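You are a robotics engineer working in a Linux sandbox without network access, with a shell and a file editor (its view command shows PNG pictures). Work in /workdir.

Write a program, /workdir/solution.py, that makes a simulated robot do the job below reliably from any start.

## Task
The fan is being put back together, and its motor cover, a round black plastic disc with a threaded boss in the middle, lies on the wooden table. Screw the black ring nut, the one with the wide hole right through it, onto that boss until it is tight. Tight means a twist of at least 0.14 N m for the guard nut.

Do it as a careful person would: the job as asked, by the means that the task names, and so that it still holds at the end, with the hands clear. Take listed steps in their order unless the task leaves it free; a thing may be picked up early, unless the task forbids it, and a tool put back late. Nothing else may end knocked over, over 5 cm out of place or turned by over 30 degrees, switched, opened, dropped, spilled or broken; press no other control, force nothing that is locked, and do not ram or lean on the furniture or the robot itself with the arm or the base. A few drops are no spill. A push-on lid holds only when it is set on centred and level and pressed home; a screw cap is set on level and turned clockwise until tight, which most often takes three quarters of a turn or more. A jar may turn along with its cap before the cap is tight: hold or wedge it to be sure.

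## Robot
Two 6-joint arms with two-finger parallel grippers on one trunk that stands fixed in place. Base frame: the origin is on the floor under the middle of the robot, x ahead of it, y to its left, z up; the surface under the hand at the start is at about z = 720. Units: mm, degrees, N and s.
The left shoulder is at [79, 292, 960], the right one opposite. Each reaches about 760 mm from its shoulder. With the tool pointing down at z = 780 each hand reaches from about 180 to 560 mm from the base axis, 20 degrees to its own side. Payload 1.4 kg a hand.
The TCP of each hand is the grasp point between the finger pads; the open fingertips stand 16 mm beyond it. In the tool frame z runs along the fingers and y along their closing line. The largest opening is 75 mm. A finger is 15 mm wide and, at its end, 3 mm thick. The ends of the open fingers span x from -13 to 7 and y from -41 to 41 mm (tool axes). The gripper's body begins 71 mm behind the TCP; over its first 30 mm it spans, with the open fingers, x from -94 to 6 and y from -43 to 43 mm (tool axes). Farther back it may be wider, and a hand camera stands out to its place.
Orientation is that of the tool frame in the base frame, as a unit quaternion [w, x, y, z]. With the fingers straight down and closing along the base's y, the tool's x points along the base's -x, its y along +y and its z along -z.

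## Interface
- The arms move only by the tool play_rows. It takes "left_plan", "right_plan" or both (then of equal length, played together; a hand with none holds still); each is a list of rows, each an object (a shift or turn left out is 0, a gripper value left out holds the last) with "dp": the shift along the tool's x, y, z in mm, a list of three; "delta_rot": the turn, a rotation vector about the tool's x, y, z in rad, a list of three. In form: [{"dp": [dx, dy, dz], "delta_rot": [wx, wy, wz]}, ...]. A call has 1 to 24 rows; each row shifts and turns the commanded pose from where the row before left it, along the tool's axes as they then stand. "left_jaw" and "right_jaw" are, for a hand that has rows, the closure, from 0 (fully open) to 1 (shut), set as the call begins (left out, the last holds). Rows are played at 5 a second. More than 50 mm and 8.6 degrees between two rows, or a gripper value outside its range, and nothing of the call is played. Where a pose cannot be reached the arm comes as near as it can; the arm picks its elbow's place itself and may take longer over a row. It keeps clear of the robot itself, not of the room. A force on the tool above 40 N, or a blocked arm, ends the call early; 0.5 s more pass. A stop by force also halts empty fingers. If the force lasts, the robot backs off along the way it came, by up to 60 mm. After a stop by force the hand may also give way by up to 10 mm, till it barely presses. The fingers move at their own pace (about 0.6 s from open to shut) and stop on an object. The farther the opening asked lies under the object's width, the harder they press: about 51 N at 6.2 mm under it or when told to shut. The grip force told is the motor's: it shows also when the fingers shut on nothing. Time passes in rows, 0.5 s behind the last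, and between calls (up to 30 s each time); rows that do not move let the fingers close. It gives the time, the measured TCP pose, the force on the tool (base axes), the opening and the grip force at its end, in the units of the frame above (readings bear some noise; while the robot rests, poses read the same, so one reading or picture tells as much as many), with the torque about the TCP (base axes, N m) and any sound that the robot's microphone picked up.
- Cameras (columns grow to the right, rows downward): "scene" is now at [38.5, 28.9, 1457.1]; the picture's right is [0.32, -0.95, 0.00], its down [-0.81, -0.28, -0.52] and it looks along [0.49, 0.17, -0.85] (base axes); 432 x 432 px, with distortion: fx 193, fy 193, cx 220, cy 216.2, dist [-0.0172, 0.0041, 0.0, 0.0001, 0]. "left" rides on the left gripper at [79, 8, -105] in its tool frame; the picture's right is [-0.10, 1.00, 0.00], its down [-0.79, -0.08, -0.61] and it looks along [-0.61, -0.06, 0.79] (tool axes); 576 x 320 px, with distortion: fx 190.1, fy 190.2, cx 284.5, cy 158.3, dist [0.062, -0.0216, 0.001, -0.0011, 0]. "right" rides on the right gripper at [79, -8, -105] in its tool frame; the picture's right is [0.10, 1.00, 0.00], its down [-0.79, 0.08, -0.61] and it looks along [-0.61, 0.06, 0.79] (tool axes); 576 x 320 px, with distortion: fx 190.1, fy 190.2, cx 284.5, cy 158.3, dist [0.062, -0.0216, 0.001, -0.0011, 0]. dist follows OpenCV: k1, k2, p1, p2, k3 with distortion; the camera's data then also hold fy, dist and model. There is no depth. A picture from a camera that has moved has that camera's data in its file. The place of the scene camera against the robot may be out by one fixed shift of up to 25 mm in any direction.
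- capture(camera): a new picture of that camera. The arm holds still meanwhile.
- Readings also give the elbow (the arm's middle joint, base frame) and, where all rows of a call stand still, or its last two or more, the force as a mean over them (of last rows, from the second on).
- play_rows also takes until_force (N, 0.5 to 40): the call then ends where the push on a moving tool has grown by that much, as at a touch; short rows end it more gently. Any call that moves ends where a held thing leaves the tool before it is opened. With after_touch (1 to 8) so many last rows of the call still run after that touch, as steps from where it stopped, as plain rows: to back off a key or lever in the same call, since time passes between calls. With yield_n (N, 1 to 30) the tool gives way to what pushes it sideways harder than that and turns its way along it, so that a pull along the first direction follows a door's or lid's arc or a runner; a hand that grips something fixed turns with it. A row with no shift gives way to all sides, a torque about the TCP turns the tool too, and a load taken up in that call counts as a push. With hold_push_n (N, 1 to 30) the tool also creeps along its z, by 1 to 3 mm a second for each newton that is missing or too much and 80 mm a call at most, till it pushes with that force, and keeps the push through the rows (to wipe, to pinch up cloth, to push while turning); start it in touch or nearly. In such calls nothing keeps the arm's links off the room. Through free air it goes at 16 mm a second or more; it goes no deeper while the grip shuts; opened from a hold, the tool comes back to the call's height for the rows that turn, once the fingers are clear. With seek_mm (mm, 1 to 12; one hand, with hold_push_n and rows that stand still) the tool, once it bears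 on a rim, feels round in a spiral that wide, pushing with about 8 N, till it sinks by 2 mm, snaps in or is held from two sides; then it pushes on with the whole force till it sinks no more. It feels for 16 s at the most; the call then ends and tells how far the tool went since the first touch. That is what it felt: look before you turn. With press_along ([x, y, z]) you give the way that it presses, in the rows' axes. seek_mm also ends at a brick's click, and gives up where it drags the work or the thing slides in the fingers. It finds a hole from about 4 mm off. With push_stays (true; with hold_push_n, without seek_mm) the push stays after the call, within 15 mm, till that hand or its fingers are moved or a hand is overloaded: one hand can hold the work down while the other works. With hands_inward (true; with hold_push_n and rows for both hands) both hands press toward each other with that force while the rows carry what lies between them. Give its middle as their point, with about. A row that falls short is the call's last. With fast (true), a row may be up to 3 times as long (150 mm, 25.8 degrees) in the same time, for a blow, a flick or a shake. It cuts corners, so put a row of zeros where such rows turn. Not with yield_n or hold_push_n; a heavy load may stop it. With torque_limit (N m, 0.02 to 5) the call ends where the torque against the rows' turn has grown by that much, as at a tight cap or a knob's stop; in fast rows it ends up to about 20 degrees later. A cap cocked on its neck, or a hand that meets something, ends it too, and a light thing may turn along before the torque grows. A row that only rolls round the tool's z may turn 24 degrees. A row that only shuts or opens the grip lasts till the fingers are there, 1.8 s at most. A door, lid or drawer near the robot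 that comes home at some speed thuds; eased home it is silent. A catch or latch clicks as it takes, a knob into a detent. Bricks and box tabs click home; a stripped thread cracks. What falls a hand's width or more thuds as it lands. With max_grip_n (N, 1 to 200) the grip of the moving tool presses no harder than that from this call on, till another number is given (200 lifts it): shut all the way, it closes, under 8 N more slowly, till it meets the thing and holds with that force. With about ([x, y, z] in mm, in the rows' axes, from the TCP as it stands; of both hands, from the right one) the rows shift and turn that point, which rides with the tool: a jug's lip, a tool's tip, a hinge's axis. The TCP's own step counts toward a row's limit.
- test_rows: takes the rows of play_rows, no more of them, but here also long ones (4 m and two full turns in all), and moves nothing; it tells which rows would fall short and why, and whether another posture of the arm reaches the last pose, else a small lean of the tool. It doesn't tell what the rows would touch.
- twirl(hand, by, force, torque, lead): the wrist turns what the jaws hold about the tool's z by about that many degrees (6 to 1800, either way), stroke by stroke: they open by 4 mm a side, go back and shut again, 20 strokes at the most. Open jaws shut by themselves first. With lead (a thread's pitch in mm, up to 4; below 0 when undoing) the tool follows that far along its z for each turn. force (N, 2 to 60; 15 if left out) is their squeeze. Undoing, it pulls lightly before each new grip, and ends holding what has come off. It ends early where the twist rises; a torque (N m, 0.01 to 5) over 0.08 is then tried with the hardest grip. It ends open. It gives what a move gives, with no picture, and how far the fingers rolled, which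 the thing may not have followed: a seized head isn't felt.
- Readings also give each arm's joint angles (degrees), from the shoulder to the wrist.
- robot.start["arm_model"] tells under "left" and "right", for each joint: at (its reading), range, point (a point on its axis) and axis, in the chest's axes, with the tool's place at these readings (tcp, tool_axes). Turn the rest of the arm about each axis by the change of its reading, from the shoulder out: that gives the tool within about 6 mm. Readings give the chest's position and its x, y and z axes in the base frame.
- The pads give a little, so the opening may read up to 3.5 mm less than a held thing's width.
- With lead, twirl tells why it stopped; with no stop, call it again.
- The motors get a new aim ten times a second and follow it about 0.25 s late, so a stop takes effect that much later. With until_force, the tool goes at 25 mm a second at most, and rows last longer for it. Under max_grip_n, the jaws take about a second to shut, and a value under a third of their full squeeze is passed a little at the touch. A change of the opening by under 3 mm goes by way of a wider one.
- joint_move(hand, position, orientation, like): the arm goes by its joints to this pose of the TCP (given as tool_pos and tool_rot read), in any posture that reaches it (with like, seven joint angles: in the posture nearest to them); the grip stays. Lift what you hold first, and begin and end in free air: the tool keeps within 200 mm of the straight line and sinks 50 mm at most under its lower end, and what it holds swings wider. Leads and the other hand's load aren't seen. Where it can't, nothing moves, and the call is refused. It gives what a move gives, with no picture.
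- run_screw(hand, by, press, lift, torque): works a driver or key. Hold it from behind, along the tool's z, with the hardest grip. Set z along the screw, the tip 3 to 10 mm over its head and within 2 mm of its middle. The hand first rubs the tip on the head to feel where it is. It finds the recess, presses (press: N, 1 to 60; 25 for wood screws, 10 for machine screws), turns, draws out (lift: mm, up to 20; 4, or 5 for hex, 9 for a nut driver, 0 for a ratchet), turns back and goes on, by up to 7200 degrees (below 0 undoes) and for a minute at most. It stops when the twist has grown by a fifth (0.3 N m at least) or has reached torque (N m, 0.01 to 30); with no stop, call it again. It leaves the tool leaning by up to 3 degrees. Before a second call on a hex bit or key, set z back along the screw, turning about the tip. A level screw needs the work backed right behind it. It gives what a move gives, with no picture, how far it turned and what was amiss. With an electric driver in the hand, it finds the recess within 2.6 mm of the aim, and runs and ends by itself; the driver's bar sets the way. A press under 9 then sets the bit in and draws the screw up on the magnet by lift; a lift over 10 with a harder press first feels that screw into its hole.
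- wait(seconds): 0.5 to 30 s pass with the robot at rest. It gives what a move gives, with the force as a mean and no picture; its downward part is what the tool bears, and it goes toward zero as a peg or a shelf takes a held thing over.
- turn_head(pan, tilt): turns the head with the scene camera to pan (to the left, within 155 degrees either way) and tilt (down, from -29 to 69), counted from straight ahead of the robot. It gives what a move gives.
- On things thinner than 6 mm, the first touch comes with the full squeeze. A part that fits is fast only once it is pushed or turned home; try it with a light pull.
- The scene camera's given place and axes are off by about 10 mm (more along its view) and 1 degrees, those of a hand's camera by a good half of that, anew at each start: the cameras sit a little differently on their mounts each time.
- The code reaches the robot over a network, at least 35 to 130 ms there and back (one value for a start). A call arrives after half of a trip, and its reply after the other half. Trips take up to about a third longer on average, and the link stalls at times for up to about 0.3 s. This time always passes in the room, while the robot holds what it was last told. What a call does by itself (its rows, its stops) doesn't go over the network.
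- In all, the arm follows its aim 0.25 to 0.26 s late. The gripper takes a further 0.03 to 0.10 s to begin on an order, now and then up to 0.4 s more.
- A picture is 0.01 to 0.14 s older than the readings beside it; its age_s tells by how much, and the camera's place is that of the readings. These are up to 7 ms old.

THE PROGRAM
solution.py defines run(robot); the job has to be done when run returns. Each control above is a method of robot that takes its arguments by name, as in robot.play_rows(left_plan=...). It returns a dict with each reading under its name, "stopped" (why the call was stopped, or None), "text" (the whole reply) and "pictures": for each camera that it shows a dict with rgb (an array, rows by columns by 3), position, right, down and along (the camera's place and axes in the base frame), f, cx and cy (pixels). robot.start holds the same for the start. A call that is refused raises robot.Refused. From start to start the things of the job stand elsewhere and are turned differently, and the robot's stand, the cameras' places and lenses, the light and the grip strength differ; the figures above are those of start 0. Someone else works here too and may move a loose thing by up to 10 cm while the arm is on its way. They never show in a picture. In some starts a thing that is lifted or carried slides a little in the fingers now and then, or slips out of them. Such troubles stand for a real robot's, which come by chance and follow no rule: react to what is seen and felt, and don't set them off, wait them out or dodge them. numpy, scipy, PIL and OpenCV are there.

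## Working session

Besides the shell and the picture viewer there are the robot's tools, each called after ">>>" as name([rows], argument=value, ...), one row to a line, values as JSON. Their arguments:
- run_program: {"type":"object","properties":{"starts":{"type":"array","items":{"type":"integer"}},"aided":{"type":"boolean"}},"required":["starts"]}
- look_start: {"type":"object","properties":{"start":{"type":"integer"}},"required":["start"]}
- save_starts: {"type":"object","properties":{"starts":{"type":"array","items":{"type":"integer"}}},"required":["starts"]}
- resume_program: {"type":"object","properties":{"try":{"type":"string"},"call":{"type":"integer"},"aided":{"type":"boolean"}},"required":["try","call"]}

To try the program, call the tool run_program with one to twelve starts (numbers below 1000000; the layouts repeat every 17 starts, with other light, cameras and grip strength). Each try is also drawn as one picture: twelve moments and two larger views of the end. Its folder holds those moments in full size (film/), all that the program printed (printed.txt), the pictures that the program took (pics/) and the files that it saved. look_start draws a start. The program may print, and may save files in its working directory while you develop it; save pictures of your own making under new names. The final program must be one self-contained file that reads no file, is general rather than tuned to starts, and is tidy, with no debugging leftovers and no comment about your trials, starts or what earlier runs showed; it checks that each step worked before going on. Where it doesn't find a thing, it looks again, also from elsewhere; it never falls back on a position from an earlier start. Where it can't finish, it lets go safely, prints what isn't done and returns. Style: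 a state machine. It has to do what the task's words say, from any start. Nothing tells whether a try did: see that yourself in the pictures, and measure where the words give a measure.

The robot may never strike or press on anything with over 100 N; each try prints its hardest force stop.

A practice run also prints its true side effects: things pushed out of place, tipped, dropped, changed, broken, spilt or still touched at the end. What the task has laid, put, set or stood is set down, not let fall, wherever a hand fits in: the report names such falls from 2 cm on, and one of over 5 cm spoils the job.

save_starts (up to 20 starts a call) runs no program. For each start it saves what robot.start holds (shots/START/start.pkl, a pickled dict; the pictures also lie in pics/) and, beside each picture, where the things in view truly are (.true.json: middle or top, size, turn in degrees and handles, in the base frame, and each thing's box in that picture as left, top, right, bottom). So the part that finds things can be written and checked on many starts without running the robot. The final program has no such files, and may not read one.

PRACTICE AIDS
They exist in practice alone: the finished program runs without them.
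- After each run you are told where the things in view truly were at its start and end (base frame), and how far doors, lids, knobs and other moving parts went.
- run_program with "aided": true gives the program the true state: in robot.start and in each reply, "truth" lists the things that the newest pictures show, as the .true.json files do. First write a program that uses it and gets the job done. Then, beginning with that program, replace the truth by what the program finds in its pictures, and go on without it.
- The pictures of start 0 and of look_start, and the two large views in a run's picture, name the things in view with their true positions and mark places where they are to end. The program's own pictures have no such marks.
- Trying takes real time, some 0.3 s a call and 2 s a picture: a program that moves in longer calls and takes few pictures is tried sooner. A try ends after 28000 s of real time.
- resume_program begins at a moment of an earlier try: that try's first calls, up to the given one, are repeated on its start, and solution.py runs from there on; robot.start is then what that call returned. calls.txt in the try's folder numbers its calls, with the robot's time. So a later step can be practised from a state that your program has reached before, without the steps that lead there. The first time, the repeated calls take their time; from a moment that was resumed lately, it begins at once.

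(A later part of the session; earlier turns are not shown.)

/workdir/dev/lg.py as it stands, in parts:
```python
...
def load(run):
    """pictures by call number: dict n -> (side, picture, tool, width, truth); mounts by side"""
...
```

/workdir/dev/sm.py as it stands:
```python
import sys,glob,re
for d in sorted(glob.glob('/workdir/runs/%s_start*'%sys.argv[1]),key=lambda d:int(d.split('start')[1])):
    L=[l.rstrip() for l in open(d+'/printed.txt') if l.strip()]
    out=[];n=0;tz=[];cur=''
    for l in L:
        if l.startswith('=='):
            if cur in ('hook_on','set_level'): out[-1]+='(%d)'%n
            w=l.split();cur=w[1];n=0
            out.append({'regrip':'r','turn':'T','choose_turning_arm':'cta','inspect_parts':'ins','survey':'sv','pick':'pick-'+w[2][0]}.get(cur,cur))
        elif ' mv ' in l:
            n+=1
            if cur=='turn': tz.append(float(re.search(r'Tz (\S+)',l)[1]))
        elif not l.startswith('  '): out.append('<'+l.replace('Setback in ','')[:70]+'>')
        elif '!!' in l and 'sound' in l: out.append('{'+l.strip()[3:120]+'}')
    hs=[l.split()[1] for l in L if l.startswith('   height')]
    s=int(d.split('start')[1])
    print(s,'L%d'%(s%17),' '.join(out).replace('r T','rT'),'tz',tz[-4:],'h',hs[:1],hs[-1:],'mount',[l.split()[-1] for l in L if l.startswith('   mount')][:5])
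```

>>> run_program(starts=[34,35,36,37,44,46,47,48,49,50,40,45], aided=true)

```text
start 34: the program ran to its end; ended at 284 s after 903 calls; force stops 0; side effects: none; picture: runs/019_start34/film.png
truly, at the start (base frame, mm): motor cover middle [328.0, -1.0, 736.0], turned -25.0 degrees; steel parts dish middle [502.0, 177.0, 733.0], turned -45.0 degrees; spinner nut middle [445.0, 262.0, 733.0], turned -45.0 degrees; grease brush middle [307.0, 307.0, 724.0], turned -45.0 degrees; guard nut middle [530.0, -35.0, 728.0], turned -45.0 degrees; small oil cup middle [262.0, 403.0, 734.0], turned -45.0 degrees
truly, at the end (base frame, mm): motor cover middle [317.0, 0.0, 736.0], turned -29.0 degrees; grease brush middle [307.0, 307.0, 724.0], turned -45.0 degrees; small oil cup middle [262.0, 403.0, 734.0], turned -45.0 degrees; spinner nut middle [445.0, 262.0, 733.0], turned -45.0 degrees; steel parts dish middle [502.0, 177.0, 733.0], turned -45.0 degrees; guard nut middle [317.0, 0.0, 743.0], turned 173.0 degrees; left table drawer middle [286.0, 155.0, 611.0], slid to 0.0 (shut 0.0, open 300.0)
truly, parts that move: right table drawer slides from 0 (shut) to 300 (open) mm: 0 at the start, 0 to 0 on the way, 0 at the end; rim ring clip turns from 0 (shut) to 80 (open) degrees: 80 at the start, 80 to 80 on the way, 80 at the end; left table drawer slides from 0 (shut) to 300 (open) mm: 0 at the start, 0 to 0 on the way, 0 at the end

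start 35: the program ran to its end; ended at 482 s after 1211 calls; force stops 0; side effects: none; picture: runs/019_start35/film.png
truly, at the start (base frame, mm): motor cover middle [267.0, 42.0, 736.0], turned 91.0 degrees; grease brush middle [343.0, 272.0, 724.0], turned -45.0 degrees; spinner nut middle [481.0, 226.0, 733.0], turned -45.0 degrees; steel parts dish middle [537.0, 141.0, 733.0], turned -45.0 degrees; guard nut middle [566.0, -71.0, 728.0], turned -45.0 degrees; left table drawer middle [322.0, 120.0, 611.0], slid to 0.0 (shut 0.0, open 300.0); small oil cup middle [297.0, 368.0, 734.0], turned -45.0 degrees; right table drawer middle [643.0, -202.0, 611.0], slid to 0.0 (shut 0.0, open 300.0); rim ring clip middle [360.0, 479.0, 727.0], turned to 80.0 degrees (shut 0.0, open 80.0)
truly, at the end (base frame, mm): motor cover middle [262.0, 35.0, 736.0], turned 86.0 degrees; small oil cup middle [297.0, 368.0, 734.0], turned -45.0 degrees; grease brush middle [343.0, 272.0, 724.0], turned -45.0 degrees; rim ring clip middle [360.0, 479.0, 727.0], turned to 80.0 degrees (shut 0.0, open 80.0); spinner nut middle [481.0, 226.0, 733.0], turned -45.0 degrees; guard nut middle [262.0, 35.0, 743.0], turned -137.0 degrees; steel parts dish middle [537.0, 141.0, 733.0], turned -45.0 degrees; left table drawer middle [322.0, 120.0, 611.0], slid to 0.0 (shut 0.0, open 300.0)
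truly, parts that move: left table drawer slides from 0 (shut) to 300 (open) mm: 0 at the start, 0 to 0 on the way, 0 at the end; right table drawer slides from 0 (shut) to 300 (open) mm: 0 at the start, 0 to 0 on the way, 0 at the end; rim ring clip turns from 0 (shut) to 80 (open) degrees: 80 at the start, 80 to 80 on the way, 80 at the end

start 36: the program ran to its end; ended at 323 s after 482 calls; force stops 0; side effects: none; picture: runs/019_start36/film.png
truly, at the start (base frame, mm): motor cover middle [547.0, 146.0, 736.0], turned -1.0 degrees; guard nut middle [550.0, -150.0, 728.0], turned -90.0 degrees; grease brush middle [634.0, 250.0, 724.0], turned -90.0 degrees; left table drawer middle [512.0, 157.0, 611.0], slid to 0.0 (shut 0.0, open 300.0); spinner nut middle [700.0, 120.0, 733.0], turned -90.0 degrees; small oil cup middle [670.0, 350.0, 734.0], turned -90.0 degrees; steel parts dish middle [680.0, 20.0, 733.0], turned -90.0 degrees; right table drawer middle [512.0, -298.0, 611.0], slid to 0.0 (shut 0.0, open 300.0)
truly, at the end (base frame, mm): motor cover middle [544.0, 142.0, 736.0], turned -5.0 degrees; guard nut middle [544.0, 142.0, 743.0], turned 107.0 degrees; right table drawer middle [512.0, -298.0, 611.0], slid to 0.0 (shut 0.0, open 300.0); grease brush middle [634.0, 250.0, 724.0], turned -90.0 degrees; left table drawer middle [512.0, 157.0, 611.0], slid to 0.0 (shut 0.0, open 300.0); small oil cup middle [670.0, 350.0, 734.0], turned -90.0 degrees
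truly, parts that move: left table drawer slides from 0 (shut) to 300 (open) mm: 0 at the start, 0 to 0 on the way, 0 at the end; right table drawer slides from 0 (shut) to 300 (open) mm: 0 at the start, 0 to 0 on the way, 0 at the end; rim ring clip turns from 0 (shut) to 80 (open) degrees: 80 at the start, 80 to 80 on the way, 80 at the end

start 37: the program ran to its end; ended at 270 s after 379 calls; force stops 0; side effects: none; picture: runs/019_start37/film.png
truly, at the start (base frame, mm): motor cover middle [339.0, 87.0, 736.0], turned 156.0 degrees; grease brush middle [343.0, 272.0, 724.0], turned -45.0 degrees; guard nut middle [566.0, -71.0, 728.0], turned -45.0 degrees; spinner nut middle [481.0, 226.0, 733.0], turned -45.0 degrees; small oil cup middle [297.0, 368.0, 734.0], turned -45.0 degrees; steel parts dish middle [537.0, 141.0, 733.0], turned -45.0 degrees; rim ring clip middle [360.0, 479.0, 727.0], turned to 80.0 degrees (shut 0.0, open 80.0); right table drawer middle [643.0, -202.0, 611.0], slid to 0.0 (shut 0.0, open 300.0)
truly, at the end (base frame, mm): motor cover middle [330.0, 79.0, 736.0], turned 160.0 degrees; small oil cup middle [297.0, 368.0, 734.0], turned -45.0 degrees; grease brush middle [343.0, 272.0, 724.0], turned -45.0 degrees; spinner nut middle [481.0, 226.0, 733.0], turned -45.0 degrees; rim ring clip middle [360.0, 479.0, 727.0], turned to 80.0 degrees (shut 0.0, open 80.0); guard nut middle [330.0, 79.0, 743.0], turned 177.0 degrees; steel parts dish middle [537.0, 141.0, 733.0], turned -45.0 degrees; left table drawer middle [322.0, 120.0, 611.0], slid to 0.0 (shut 0.0, open 300.0)
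truly, parts that move: rim ring clip turns from 0 (shut) to 80 (open) degrees: 80 at the start, 80 to 80 on the way, 80 at the end; right table drawer slides from 0 (shut) to 300 (open) mm: 0 at the start, 0 to 0 on the way, 0 at the end; left table drawer slides from 0 (shut) to 300 (open) mm: 0 at the start, 0 to 0 on the way, 0 at the end

start 44: the program ran to its end; ended at 269 s after 383 calls; force stops 0; side effects: none; picture: runs/019_start44/film.png
truly, at the start (base frame, mm): motor cover middle [298.0, 102.0, 736.0], turned -16.0 degrees; grease brush middle [342.0, 272.0, 724.0], turned -45.0 degrees; spinner nut middle [481.0, 226.0, 733.0], turned -45.0 degrees; small oil cup middle [297.0, 368.0, 734.0], turned -45.0 degrees; steel parts dish middle [537.0, 142.0, 733.0], turned -45.0 degrees; left table drawer middle [322.0, 120.0, 611.0], slid to 0.0 (shut 0.0, open 300.0); guard nut middle [566.0, -70.0, 728.0], turned -45.0 degrees; rim ring clip middle [360.0, 480.0, 727.0], turned to 80.0 degrees (shut 0.0, open 80.0)
truly, at the end (base frame, mm): motor cover middle [298.0, 100.0, 736.0], turned -21.0 degrees; small oil cup middle [297.0, 368.0, 734.0], turned -45.0 degrees; grease brush middle [342.0, 272.0, 724.0], turned -45.0 degrees; guard nut middle [298.0, 100.0, 743.0], turned -126.0 degrees; rim ring clip middle [360.0, 480.0, 727.0], turned to 80.0 degrees (shut 0.0, open 80.0); spinner nut middle [481.0, 226.0, 733.0], turned -45.0 degrees; steel parts dish middle [537.0, 142.0, 733.0], turned -45.0 degrees; left table drawer middle [322.0, 120.0, 611.0], slid to 0.0 (shut 0.0, open 300.0)
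truly, parts that move: left table drawer slides from 0 (shut) to 300 (open) mm: 0 at the start, 0 to 0 on the way, 0 at the end; rim ring clip turns from 0 (shut) to 80 (open) degrees: 80 at the start, 80 to 80 on the way, 80 at the end

start 46: the program ran to its end; ended at 288 s after 401 calls; force stops 0; side effects: none; picture: runs/019_start46/film.png
truly, at the start (base frame, mm): motor cover middle [301.0, 103.0, 736.0], turned 96.0 degrees; grease brush middle [343.0, 272.0, 724.0], turned -45.0 degrees; spinner nut middle [481.0, 226.0, 733.0], turned -45.0 degrees; guard nut middle [566.0, -71.0, 728.0], turned -45.0 degrees; steel parts dish middle [537.0, 141.0, 733.0], turned -45.0 degrees; small oil cup middle [297.0, 368.0, 734.0], turned -45.0 degrees; rim ring clip middle [360.0, 479.0, 727.0], turned to 80.0 degrees (shut 0.0, open 80.0)
truly, at the end (base frame, mm): motor cover middle [296.0, 95.0, 736.0], turned 96.0 degrees; small oil cup middle [297.0, 368.0, 734.0], turned -45.0 degrees; grease brush middle [343.0, 272.0, 724.0], turned -45.0 degrees; guard nut middle [296.0, 95.0, 743.0], turned -131.0 degrees; spinner nut middle [481.0, 226.0, 733.0], turned -45.0 degrees; rim ring clip middle [360.0, 479.0, 727.0], turned to 80.0 degrees (shut 0.0, open 80.0); steel parts dish middle [537.0, 141.0, 733.0], turned -45.0 degrees; left table drawer middle [322.0, 120.0, 611.0], slid to 0.0 (shut 0.0, open 300.0)
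truly, parts that move: rim ring clip turns from 0 (shut) to 80 (open) degrees: 80 at the start, 80 to 80 on the way, 80 at the end; left table drawer slides from 0 (shut) to 300 (open) mm: 0 at the start, 0 to 0 on the way, 0 at the end

start 47: the program ran to its end; ended at 254 s after 368 calls; force stops 0; side effects: none; picture: runs/019_start47/film.png
truly, at the start (base frame, mm): motor cover middle [370.0, 90.0, 736.0], turned 56.0 degrees; grease brush middle [378.0, 236.0, 724.0], turned -45.0 degrees; spinner nut middle [516.0, 191.0, 733.0], turned -45.0 degrees; steel parts dish middle [573.0, 106.0, 733.0], turned -45.0 degrees; small oil cup middle [332.0, 332.0, 734.0], turned -45.0 degrees; left table drawer middle [357.0, 85.0, 611.0], slid to 0.0 (shut 0.0, open 300.0); guard nut middle [601.0, -106.0, 728.0], turned -45.0 degrees; rim ring clip middle [396.0, 444.0, 727.0], turned to 80.0 degrees (shut 0.0, open 80.0)
truly, at the end (base frame, mm): motor cover middle [358.0, 89.0, 736.0], turned 56.0 degrees; small oil cup middle [332.0, 332.0, 734.0], turned -45.0 degrees; grease brush middle [378.0, 236.0, 724.0], turned -45.0 degrees; rim ring clip middle [396.0, 444.0, 727.0], turned to 80.0 degrees (shut 0.0, open 80.0); guard nut middle [358.0, 89.0, 743.0], turned -175.0 degrees; spinner nut middle [516.0, 191.0, 733.0], turned -45.0 degrees; steel parts dish middle [573.0, 106.0, 733.0], turned -45.0 degrees; left table drawer middle [357.0, 85.0, 611.0], slid to 0.0 (shut 0.0, open 300.0)
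truly, parts that move: left table drawer slides from 0 (shut) to 300 (open) mm: 0 at the start, 0 to 0 on the way, 0 at the end; rim ring clip turns from 0 (shut) to 80 (open) degrees: 80 at the start, 80 to 80 on the way, 80 at the end

start 48: the program ran to its end; ended at 327 s after 488 calls; force stops 0; side effects: none; picture: runs/019_start48/film.png
truly, at the start (base frame, mm): motor cover middle [316.0, 110.0, 736.0], turned -110.0 degrees; guard nut middle [530.0, -35.0, 728.0], turned -45.0 degrees; grease brush middle [307.0, 307.0, 724.0], turned -45.0 degrees; spinner nut middle [445.0, 262.0, 733.0], turned -45.0 degrees; steel parts dish middle [502.0, 177.0, 733.0], turned -45.0 degrees; left table drawer middle [286.0, 155.0, 611.0], slid to 0.0 (shut 0.0, open 300.0); small oil cup middle [262.0, 403.0, 734.0], turned -45.0 degrees; right table drawer middle [608.0, -166.0, 611.0], slid to 0.0 (shut 0.0, open 300.0); rim ring clip middle [325.0, 515.0, 727.0], turned to 80.0 degrees (shut 0.0, open 80.0)
truly, at the end (base frame, mm): motor cover middle [298.0, 74.0, 736.0], turned -112.0 degrees; grease brush middle [307.0, 307.0, 724.0], turned -45.0 degrees; small oil cup middle [262.0, 403.0, 734.0], turned -45.0 degrees; spinner nut middle [445.0, 262.0, 733.0], turned -45.0 degrees; guard nut middle [298.0, 74.0, 743.0], turned -157.0 degrees; rim ring clip middle [325.0, 515.0, 727.0], turned to 80.0 degrees (shut 0.0, open 80.0); steel parts dish middle [502.0, 177.0, 733.0], turned -45.0 degrees; left table drawer middle [286.0, 155.0, 611.0], slid to 0.0 (shut 0.0, open 300.0)
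truly, parts that move: left table drawer slides from 0 (shut) to 300 (open) mm: 0 at the start, 0 to 0 on the way, 0 at the end; right table drawer slides from 0 (shut) to 300 (open) mm: 0 at the start, 0 to 0 on the way, 0 at the end; rim ring clip turns from 0 (shut) to 80 (open) degrees: 80 at the start, 80 to 80 on the way, 80 at the end

start 49: the program ran to its end; ended at 312 s after 405 calls; force stops 0; side effects: none; picture: runs/019_start49/film.png
truly, at the start (base frame, mm): motor cover middle [296.0, 28.0, 736.0], turned -41.0 degrees; grease brush middle [343.0, 272.0, 724.0], turned -45.0 degrees; spinner nut middle [481.0, 226.0, 733.0], turned -45.0 degrees; steel parts dish middle [537.0, 141.0, 733.0], turned -45.0 degrees; small oil cup middle [297.0, 368.0, 734.0], turned -45.0 degrees; left table drawer middle [322.0, 120.0, 611.0], slid to 0.0 (shut 0.0, open 300.0); guard nut middle [566.0, -71.0, 728.0], turned -45.0 degrees
truly, at the end (base frame, mm): motor cover middle [296.0, 21.0, 736.0], turned -48.0 degrees; small oil cup middle [297.0, 368.0, 734.0], turned -45.0 degrees; grease brush middle [343.0, 272.0, 724.0], turned -45.0 degrees; rim ring clip middle [360.0, 479.0, 727.0], turned to 80.0 degrees (shut 0.0, open 80.0); spinner nut middle [481.0, 226.0, 733.0], turned -45.0 degrees; guard nut middle [296.0, 21.0, 743.0], turned -143.0 degrees; steel parts dish middle [537.0, 141.0, 733.0], turned -45.0 degrees; left table drawer middle [322.0, 120.0, 611.0], slid to 0.0 (shut 0.0, open 300.0)
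truly, parts that move: left table drawer slides from 0 (shut) to 300 (open) mm: 0 at the start, 0 to 0 on the way, 0 at the end; rim ring clip turns from 0 (shut) to 80 (open) degrees: 80 at the start, 80 to 80 on the way, 80 at the end

start 50: the program ran to its end; ended at 262 s after 392 calls; force stops 0; side effects: none; picture: runs/019_start50/film.png
truly, at the start (base frame, mm): motor cover middle [388.0, 18.0, 736.0], turned -144.0 degrees; spinner nut middle [445.0, 262.0, 733.0], turned -45.0 degrees; steel parts dish middle [502.0, 177.0, 733.0], turned -45.0 degrees; grease brush middle [307.0, 307.0, 724.0], turned -45.0 degrees; guard nut middle [530.0, -35.0, 728.0], turned -45.0 degrees; left table drawer middle [286.0, 156.0, 611.0], slid to 0.0 (shut 0.0, open 300.0); small oil cup middle [261.0, 403.0, 734.0], turned -45.0 degrees
truly, at the end (base frame, mm): motor cover middle [384.0, 20.0, 736.0], turned -145.0 degrees; grease brush middle [307.0, 307.0, 724.0], turned -45.0 degrees; small oil cup middle [261.0, 403.0, 734.0], turned -45.0 degrees; spinner nut middle [445.0, 262.0, 733.0], turned -45.0 degrees; rim ring clip middle [325.0, 515.0, 727.0], turned to 80.0 degrees (shut 0.0, open 80.0); steel parts dish middle [502.0, 177.0, 733.0], turned -45.0 degrees; guard nut middle [384.0, 20.0, 743.0], turned 175.0 degrees; left table drawer middle [286.0, 156.0, 611.0], slid to 0.0 (shut 0.0, open 300.0)
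truly, parts that move: left table drawer slides from 0 (shut) to 300 (open) mm: 0 at the start, 0 to 0 on the way, 0 at the end; rim ring clip turns from 0 (shut) to 80 (open) degrees: 80 at the start, 80 to 80 on the way, 80 at the end; right table drawer slides from 0 (shut) to 300 (open) mm: 0 at the start, 0 to 0 on the way, 0 at the end

start 40: the program ran to its end; ended at 293 s after 350 calls; force stops 0; side effects: none; picture: runs/019_start40/film.png
truly, at the start (base frame, mm): motor cover middle [469.0, 85.0, 736.0], turned 132.0 degrees; grease brush middle [342.0, 343.0, 724.0], turned -45.0 degrees; spinner nut middle [481.0, 297.0, 733.0], turned -45.0 degrees; steel parts dish middle [537.0, 212.0, 733.0], turned -45.0 degrees; small oil cup middle [297.0, 439.0, 734.0], turned -45.0 degrees; left table drawer middle [322.0, 191.0, 611.0], slid to 0.0 (shut 0.0, open 300.0); guard nut middle [566.0, 0.0, 728.0], turned -45.0 degrees
truly, at the end (base frame, mm): motor cover middle [466.0, 84.0, 736.0], turned 120.0 degrees; grease brush middle [342.0, 343.0, 724.0], turned -45.0 degrees; small oil cup middle [297.0, 439.0, 734.0], turned -45.0 degrees; spinner nut middle [481.0, 297.0, 733.0], turned -45.0 degrees; steel parts dish middle [537.0, 212.0, 733.0], turned -45.0 degrees; guard nut middle [466.0, 84.0, 743.0], turned 147.0 degrees; left table drawer middle [322.0, 191.0, 611.0], slid to 0.0 (shut 0.0, open 300.0)
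truly, parts that move: left table drawer slides from 0 (shut) to 300 (open) mm: 0 at the start, 0 to 0 on the way, 0 at the end; rim ring clip turns from 0 (shut) to 80 (open) degrees: 80 at the start, 80 to 80 on the way, 80 at the end; right table drawer slides from 0 (shut) to 300 (open) mm: 0 at the start, 0 to 0 on the way, 0 at the end

start 45: the program ran to its end; ended at 251 s after 343 calls; force stops 0; side effects: none; picture: runs/019_start45/film.png
truly, at the start (base frame, mm): motor cover middle [395.0, 22.0, 736.0], turned -35.0 degrees; grease brush middle [343.0, 272.0, 724.0], turned -45.0 degrees; spinner nut middle [481.0, 226.0, 733.0], turned -45.0 degrees; guard nut middle [566.0, -71.0, 728.0], turned -45.0 degrees; steel parts dish middle [537.0, 141.0, 733.0], turned -45.0 degrees; small oil cup middle [297.0, 368.0, 734.0], turned -45.0 degrees; left table drawer middle [322.0, 120.0, 611.0], slid to 0.0 (shut 0.0, open 300.0); rim ring clip middle [360.0, 479.0, 727.0], turned to 80.0 degrees (shut 0.0, open 80.0)
truly, at the end (base frame, mm): motor cover middle [388.0, 20.0, 736.0], turned -36.0 degrees; small oil cup middle [297.0, 368.0, 734.0], turned -45.0 degrees; grease brush middle [343.0, 272.0, 724.0], turned -45.0 degrees; rim ring clip middle [360.0, 479.0, 727.0], turned to 80.0 degrees (shut 0.0, open 80.0); spinner nut middle [481.0, 226.0, 733.0], turned -45.0 degrees; guard nut middle [388.0, 20.0, 743.0], turned 172.0 degrees; steel parts dish middle [537.0, 141.0, 733.0], turned -45.0 degrees; left table drawer middle [322.0, 120.0, 611.0], slid to 0.0 (shut 0.0, open 300.0)
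truly, parts that move: left table drawer slides from 0 (shut) to 300 (open) mm: 0 at the start, 0 to 0 on the way, 0 at the end; rim ring clip turns from 0 (shut) to 80 (open) degrees: 80 at the start, 80 to 80 on the way, 80 at the end; right table drawer slides from 0 (shut) to 300 (open) mm: 0 at the start, 0 to 0 on the way, 0 at the end
```

```bash
cd /workdir; python3 dev/sm.py 019
```

```text
34 L0 sv ins pick-r carry hook_on(4) set_level(1) T cta rT rT rT rT rT rT cta rT finish <Done: the nut is screwed down tight on the cover.> tz [0.29, 0.46, 0.42, 0.01] h ['20.5'] ['None'] mount ['0.96']
35 L1 sv ins pick-r carry hook_on(5) set_level(1) T cta rT rT cta rT rT rT rT rT rT rT rT rT rT rT rT rT finish <Done: the nut is screwed down tight on the cover.> tz [0.27, 0.43, 0.45, 0.02] h ['21.0'] ['15.0'] mount ['0.95']
36 L2 sv ins pick-r carry hand_on put_down sv ins pick-l carry hook_on(4) set_level(1) T cta rT cta rT cta rT rT rT rT cta rT finish <Done: the nut is screwed down tight on the cover.> tz [0.21, 0.32, 0.35, -0.12] h ['20.5'] ['15.25'] mount ['0.86', '0.98', '0.78', '0.97']
37 L3 sv ins pick-r carry hook_on(4) set_level(1) T cta rT rT rT rT cta rT rT finish <Done: the nut is screwed down tight on the cover.> tz [0.27, 0.35, 0.42, -0.04] h ['20.75'] ['15.25'] mount ['0.88', '0.99']
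40 L6 sv ins pick-l carry hook_on(4) set_level(1) T cta rT rT rT rT rT rT finish <Done: the nut is screwed down tight on the cover.> tz [-0.03, 0.95, 0.95, 0.0] h ['20.5'] ['15.0'] mount ['1.00']
44 L10 sv ins pick-r carry hook_on(4) set_level(1) T cta rT rT rT rT rT rT rT finish <Done: the nut is screwed down tight on the cover.> tz [0.31, 0.8, 0.86, -0.06] h ['21.0'] ['14.75'] mount ['0.95']
45 L11 sv ins pick-r carry hook_on(4) set_level(1) T cta rT rT rT rT rT finish <Done: the nut is screwed down tight on the cover.> tz [0.23, 0.41, 0.51, 0.0] h ['20.5'] ['15.25'] mount ['0.94']
46 L12 sv ins pick-r carry hook_on(4) set_level(1) T cta rT rT rT rT cta rT rT rT finish <Done: the nut is screwed down tight on the cover.> tz [0.28, 0.43, 0.5, 0.02] h ['20.75'] ['14.75'] mount ['0.91', '0.99']
47 L13 sv ins pick-r carry hook_on(4) set_level(1) T cta rT rT rT cta rT rT rT finish <Done: the nut is screwed down tight on the cover.> tz [0.26, 0.39, 0.47, -0.06] h ['20.75'] ['15.0'] mount ['0.88', '0.96']
48 L14 sv ins pick-r carry hook_on(5) set_level(1) T cta rT <turn: right hand out of reach, approached as far as the arm can> recover sv cta rT cta rT rT rT rT rT rT finish <Done: the nut is screwed down tight on the cover.> tz [-0.05, 0.43, 0.45, -0.01] h ['20.75'] ['14.75'] mount ['0.97']
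49 L15 sv ins pick-r carry hook_on(5) set_level(1) T cta rT rT rT rT rT rT rT rT finish <Done: the nut is screwed down tight on the cover.> tz [0.28, 0.42, 0.42, 0.07] h ['20.75'] ['14.75'] mount ['0.98']
50 L16 sv ins pick-r carry hook_on(4) set_level(1) T cta rT rT rT rT cta rT rT rT finish <Done: the nut is screwed down tight on the cover.> tz [0.29, 0.57, 0.8, 0.02] h ['21.0'] ['15.0'] mount ['1.00']
```

```bash
cd /workdir; grep -h '!!' runs/019*/printed.txt | cut -c1-300 | sort | uniq -c | sort -rn | head; grep -v '^ *$' runs/019_start48/printed.txt | awk '/== hook_on/{f=1} f' | cut -c1-170 | head -72
```

```text
      1    !! ["right hand out of reach, approached as far as the arm can: row 1 (row 1: the arm would meet the robot's body; short by 1.0 mm and 5.0 degrees)"]
== hook_on right 39.2 cpu 2
   #96 mv r 41.3 [311.2 114.5 774.7] hd 79 e [1.1 0.2 2.4] [0.1 0.1 0. ] F [0.1, -0.8, -0.1] Tz 0.04 w 58.9
   #97 cover [310.1 115.8 722.6] [ 0.2 -1.6] h-0 s1.00 v0.71 NUT [ 2.   3.2 43.4] [0.5 7.7] h79 TRUE [318 114 771] y22 t8 [316 110 736] y-110 t0
   #98 mv r 42.6 [309.  115.2 767.4] hd 79 e [-0.4  0.6 -1.1] [-0.  -0.3 -0.2] F [-2.3, -5.6, 0.6] Tz 0.05 w 58.9
   #99 cover [309.9 115.6 722.3] [ 0.2 -1.7] h-0 s0.99 v0.70 NUT [ 0.1  4.  36.2] [-0.  8.] h79 TRUE [316 115 764] y22 t8 [316 110 736] y-110 t0
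   #100 mv r 44.6 [308.3 114.5 762.3] hd 79 e [-0.9  0.1  0.1] [-0.1  0.  -0.2] F [-2.2, -6.2, 2.1] Tz 0.02 w 58.9
   #101 cover [309.9 115.1 722.1] [ 0.3 -1.8] h-0 s0.98 v0.70 NUT [-0.7  3.6 31.4] [0.1 8.2] h79 TRUE [315 115 759] y22 t9 [316 110 736] y-110 t0
   #102 mv r 47.2 [311.  108.7 761.1] hd 99 e [0.4 1.7 1.3] [ 0.2 -0.1 -0.1] F [-0.7, 1.3, 0.8] Tz -0.04 w 58.9
   #103 cover [311.  113.2 722.4] [ 0.4 -1.9] h-0 s1.00 v0.67 NUT [-0.  -0.2 29.9] [-0.   7.9] h99 TRUE [315 110 757] y42 t8 [315 109 736] y-110 t0
   #104 mv r 49.7 [309.1 106.7 757.1] hd 79 e [-1.   4.5 -2.9] [1.  0.3 0.5] F [3.6, 8.1, -0.6] Tz 0.07 w 58.9
   #105 cover [310.2 111.5 722.9] [ 0.1 -1.9] h-0 s0.99 v0.68 NUT [ 0.  -0.6 25.6] [0.6 7. ] h79 TRUE [314 108 753] y23 t7 [314 107 736] y-112 t0
== set_level right 49.7 cpu 2
   #106 mv r 51.9 [307.7 106.9 753.1] hd 79 e [-1.6  0.5  0. ] [-0.   0.6  0. ] F [2.2, 4.1, 2.9] Tz -0.04 w 58.9
   #107 cover [308.6 112.3 722.8] [ 0.5 -2. ] h-0 s1.00 v0.73 NUT [ 0.1 -0.6 22.3] [0.3 0.2] h79 TRUE [313 107 750] y22 t0 [313 107 736] y-112 t0
== turn right 51.9 cpu 2
   #109 mv r 53.8 [304.7 106.3 749.2] hd 79 e [-3.3 -0.2 -4.1] [-0.3  0.5  0.2] F [-2.9, -3.9, 20.2] Tz 0.02 w 58.9
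   #111 mv r 55.3 [304.5 106.8 749.4] hd 65 e [-2.3 -0.1 -3.8] [0.  0.1 0.4] F [-1.1, -0.2, 20.4] Tz 0.1 w 58.9
   #113 mv r 56.9 [303.2 108.2 749.4] hd 50 e [-2.5  0.7 -3.7] [-0.3  0.3  0.4] F [-1.2, -2.0, 19.5] Tz 0.07 w 58.9
   #115 mv r 58.4 [302.4 109.8 748.9] hd 35 e [-2.5  1.4 -4.2] [-0.3  0.1  0.5] F [-0.9, -3.8, 20.3] Tz 0.1 w 58.9
   #118 mv r 59.8 [302.4 110.5 748.8] hd 25 e [-2.1  1.3 -4.2] [-0.1  0.   0.9] F [-0.7, -2.2, 21.3] Tz 0.07 w 58.9
   #122 mv r 61.8 [304.1 112.1 752.7] hd 25 e [1.7 1.5 3.9] [ 0.3 -0.3  0.1] F [-1.1, -4.9, 1.8] Tz -0.04 w 58.9
   #123 cover [308.4 115.5 722.7] [-0.  -2.1] h-0 s1.00 v0.73 GRIP [-4.3 -2.2 30.3] TRUE [314 107 749] y-32 t0 [314 107 736] y-112 t0
   height 20.75 TRUE [314 107 749] y-32 t0 [314 107 736] y-112 t0
== choose_turning_arm right 61.8 cpu 2
   free right 14 [ 29.1 169.1]
   #147 mv r 66.5 [304.8 113.3 753.1] hd 25 e [2.4 2.7 4.3] [ 0.6 -0.5  0.2] F [-1.4, -0.8, 0.9] Tz 0.0 w 75.0
   #148 mv r 68.1 [303.1 109.1 777.9] hd 25 e [ 0.7 -0.3 -0.9] [-0.2 -0.1  0.1] F [0.3, -0.3, -2.2] Tz 0.04 w 75.0
== regrip right 68.1 cpu 2
   #149 mv r 72.6 [308.3 114.8 784.1] hd 145 e [-0.1  1.4  2.8] [0.4 0.1 0. ] F [-0.7, -1.9, -0.2] Tz -0.03 w 75.0
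   #150 cover [309.7 109.8 722.6] [ 0.5 -1. ] h-0 s1.00 v0.73 GRIP [-2.1  6.4 61.7] TRUE [314 107 749] y-32 t0 [314 107 736] y-112 t0
   #151 mv r 74.1 [309.5 109.4 770.8] hd 145 e [-0.6  0.4  0.5] [ 0.1  0.3 -0. ] F [-5.9, -8.7, 1.1] Tz -0.07 w 75.0
   #152 mv r 75.3 [311.1 110.3 762.3] hd 145 e [1.  1.2 1. ] [ 0.2 -0.1  0.2] F [-0.9, 0.9, 1.8] Tz 0.0 w 75.0
   #153 cover [310.5 109.3 722. ] [ 0.5 -1. ] h-0 s1.00 v0.67 GRIP [ 0.4  1.7 40.2] TRUE [314 107 749] y-32 t0 [314 107 736] y-112 t0
   #154 mv r 76.7 [310.5 108.7 752.1] hd 145 e [-0.3 -0.2  0.4] [ 0.2 -0.1  0.1] F [2.5, 5.2, 1.3] Tz -0.05 w 75.0
   #155 mv r 78.5 [310.6 107.5 749.9] hd 145 e [-0.2 -1.3 -1.8] [-0.1 -0.   0.1] F [-1.8, -2.2, 1.7] Tz 0.01 w 58.8
   #156 cover [310.3 108.3 722.1] [ 0.8 -0.8] h0 s1.00 v0.76 GRIP [ 0.2 -0.  27.7] TRUE [313 106 750] y-32 t0 [313 106 736] y-112 t0
== turn right 78.5 cpu 2
   #158 mv r 80.4 [308.4 106.6 745.3] hd 146 e [-2.4 -1.3 -4.5] [-0.5  0.3  0.3] F [-1.7, -1.5, 22.7] Tz 0.03 w 58.8
   #160 mv r 81.9 [308.4 106.5 745.9] hd 130 e [-2.4 -1.3 -3.8] [-0.2  0.4  0.2] F [1.0, 1.7, 19.5] Tz 0.09 w 58.8
   #162 mv r 83.5 [307.6 107.5 745.8] hd 115 e [-3.1 -0.3 -3.8] [-0.2  0.5  0.1] F [1.0, 1.4, 19.8] Tz 0.06 w 58.8
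   #164 mv r 85.0 [307.2 107.9 745.9] hd 100 e [-3.5  0.1 -3.6] [-0.   0.5  0.2] F [-0.7, 0.3, 19.9] Tz 0.07 w 58.8
   #166 mv r 86.6 [307.2 108.3 745.8] hd 85 e [-3.5  0.5 -3.6] [0.2 0.5 0. ] F [-0.9, -0.6, 18.8] Tz 0.07 w 58.8
   #168 mv r 88.1 [307.5 108.7 745.8] hd 70 e [-3.2  0.9 -3.5] [0.5 0.3 0. ] F [1.0, 1.0, 20.1] Tz 0.04 w 58.8
   #170 mv r 89.7 [307.5 109.4 745.7] hd 55 e [-3.1  1.5 -3.5] [0.5 0.3 0.1] F [-0.7, 1.3, 19.1] Tz 0.09 w 58.8
   #172 mv r 91.3 [307.7 109.9 745.2] hd 40 e [-2.8  2.1 -3.9] [0.3 0.5 0.2] F [-3.1, -2.5, 20.8] Tz 0.08 w 58.8
   #174 mv r 92.8 [307.9 110.1 744.8] hd 25 e [-2.6  2.3 -4.1] [0.4 0.6 0. ] F [-1.3, -2.3, 22.1] Tz 0.06 w 58.8
   #176 mv r 94.4 [308.2 110.4 744.8] hd 11 e [-2.3  2.5 -4. ] [0.6 0.7 0.9] F [-2.3, -3.3, 22.1] Tz 0.05 w 58.8
   !! ["right hand out of reach, approached as far as the arm can: row 1 (row 1: the arm would meet the robot's body; short by 1.0 mm and 5.0 degrees)"]
Setback in turn: right hand out of reach, approached as far as the arm can
== recover right 95.3 cpu 2
== survey right 95.3 cpu 2
   #179 mv r 97.1 [306.6 106.5 738.9] hd 11 e [-1.5 -3.8 -5.9] [-1.   0.9 -0.4] F [0.5, -2.9, 19.4] Tz 0.08 w 74.7
   #180 mv r 98.6 [300.4  94.1 742.2] hd 9 e [ -5.8 -11.9 -36.6] [-2.8  2.2 -1.6] F [-0.9, 0.2, 6.1] Tz -0.06 w 75.2
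   #182 mv r 100.1 [288.4  78.9 786.4] hd 12 e [-15.6 -25.7 -38.5] [-8.9  3.8  0.6] F [0.1, 0.7, -1.9] Tz 0.0 w 75.1
   #184 mv r 103.7 [ 302.6 -300.3  948.2] hd 0 e [ 2.5 -0.6 -1.8] [-0.3  0.2  0. ] F [2.9, 0.9, 0.2] Tz -0.02 w 75.1
   spot [312.  54. 720.]
== choose_turning_arm right 104.8 cpu 3
   free right 14 [ 24.5 164.5]
   #212 mv r 111.7 [310.9  54.7 829. ] hd 94 e [-1.2  0.6  4. ] [ 0.4 -0.3 -0.3] F [-2.1, -2.3, 0.1] Tz -0.04 w 75.1
   #213 cover [295.3  81.2 722.2] [ 0.6 -1.7] h-0 s0.99 v1.00 GRIP [ 14.7 -23.2 107.5] TRUE [298  75 748] y-157 t0 [298  75 736] y-103 t0
   free right 14 [ 38.3 168.3]
== regrip right 111.7 cpu 3
   #237 mv r 117.0 [296.2  78.4 780.4] hd 145 e [ 0.3 -1.1 -0.5] [-0.1 -0.1 -0.1] F [-2.5, -4.3, 0.0] Tz -0.03 w 75.1
   #238 cover [292.9  78.9 721.8] [ 0.8 -1. ] h-0 s1.00 v0.73 GRIP [ 2.9  0.5 59. ] TRUE [298  75 748] y-157 t0 [298  75 736] y-103 t0
   #239 mv r 118.5 [293.2  76.  766.9] hd 145 e [-0.4 -2.1 -2.6] [-0.5  0.3 -0.2] F [-1.2, -3.5, 1.0] Tz 0.04 w 75.1
   #240 mv r 119.8 [294.2  80.1 763.4] hd 145 e [0.7 1.8 2.9] [ 0.3 -0.4  0.2] F [0.4, -0.4, 1.5] Tz 0.01 w 75.1
   #241 cover [292.7  78.9 721.5] [ 0.8 -1. ] h-0 s1.00 v0.67 GRIP [ 1.   2.1 41.6] TRUE [298  75 748] y-157 t0 [298  75 736] y-103 t0
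   #242 mv r 121.2 [292.8  78.8 750.3] hd 145 e [-0.3  0.4 -0.9] [ 0.  -0.2  0.1] F [1.3, 0.6, 1.4] Tz 0.04 w 75.1
   #243 mv r 123.0 [293.1  78.6 750.6] hd 145 e [ 0.   0.2 -0.6] [ 0.  -0.2  0.1] F [2.0, 1.6, 1.1] Tz -0.04 w 58.7
   #244 cover [292.9  79.4 722. ] [ 0.7 -1. ] h-0 s1.00 v0.76 GRIP [ 0.2 -0.  28.8] TRUE [298  76 748] y-155 t0 [298  76 736] y-103 t0
== turn right 123.0 cpu 3
   #246 mv r 124.8 [290.9  77.5 747. ] hd 145 e [-2.5 -1.3 -3.8] [-0.4  0.3  0.1] F [-0.2, -2.1, 22.6] Tz 0.02 w 58.7
```

```bash
cd /workdir; grep -E '^ *17[4-9]' runs/019_start48/calls.txt | cut -c1-400; python3 - <<'E'
import pickle
log=pickle.load(open('/workdir/runs/019_start48/log.pkl','rb'))
import numpy as np
for i,(n,kw,o) in enumerate(log):
    if any('out of reach' in k for k in o):
        for j in (i-1,i):
            n,kw,o=log[j]
            print(n,[(np.round(r['dp'],1).tolist(),np.round(np.degrees(r['delta_rot']),1).tolist()) for r in kw['right_plan']]); print({k:v for k,v in o.items() if not k.startswith(('left','truth','chest'))})
E
```

```text
174 92.8 s play_rows
175 93.0 s test_rows
176 94.4 s play_rows
177 94.5 s test_rows
178 95.3 s play_rows
179 97.1 s play_rows
play_rows [([-0.3, 0.4, 0.0], [1.2, -0.1, 4.9]), ([-0.3, 0.4, 0.0], [1.2, -0.1, 4.9]), ([-0.4, 0.5, 0.0], [1.1, -0.1, 4.9]), ([0.0, 0.0, 0.0], [0.0, 0.0, 0.0])]
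{'stopped': None, 'time_s': 94.4, 'right_tool_pos': [306.2, 109.8, 754.1], 'right_tool_rot': [0.108, -0.095, 0.989, 0.023], 'right_force': [-2.3, -3.3, 22.1], 'right_torque': [0.44, -0.18, 0.05], 'right_width': 58.8, 'right_grip_force': 54.0, 'right_joint angles': [58.1, 56.1, 0.0, 73.1, 41.0, 98.2, 46.4], 'right_elbow': [184.6, -94.9, 1106.9], "right joints allow a turn about the tool's z of": [0.0, -170.0], 'head pan, tilt': [0.0, 59.9], 'pictures': {}}
play_rows [([-0.4, 0.5, 0.0], [1.1, -0.1, 4.9]), ([-0.3, 0.6, 0.0], [1.1, -0.1, 4.9]), ([-0.3, 0.6, -0.0], [1.1, -0.0, 4.9]), ([0.0, 0.0, 0.0], [0.0, 0.0, 0.0])]
{'stopped': None, 'time_s': 95.3, 'right_tool_pos': [306.2, 109.8, 754.1], 'right_tool_rot': [0.108, -0.095, 0.989, 0.023], 'right_force': [-2.0, -3.2, 21.5], 'right_torque': [0.33, -0.12, 0.06], 'right_width': 58.8, 'right_grip_force': 53.3, 'right_joint angles': [58.1, 56.1, 0.0, 73.1, 41.0, 98.2, 46.4], 'right_elbow': [184.6, -94.9, 1106.9], 'right hand out of reach, approached as far as the arm can': "row 1 (row 1: the arm would meet the robot's body; short by 1.0 mm and 5.0 degrees)", "right joints allow a turn about the tool's z of": [0.0, -170.0], 'head pan, tilt': [0.0, 59.9], 'pictures': {}}
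```

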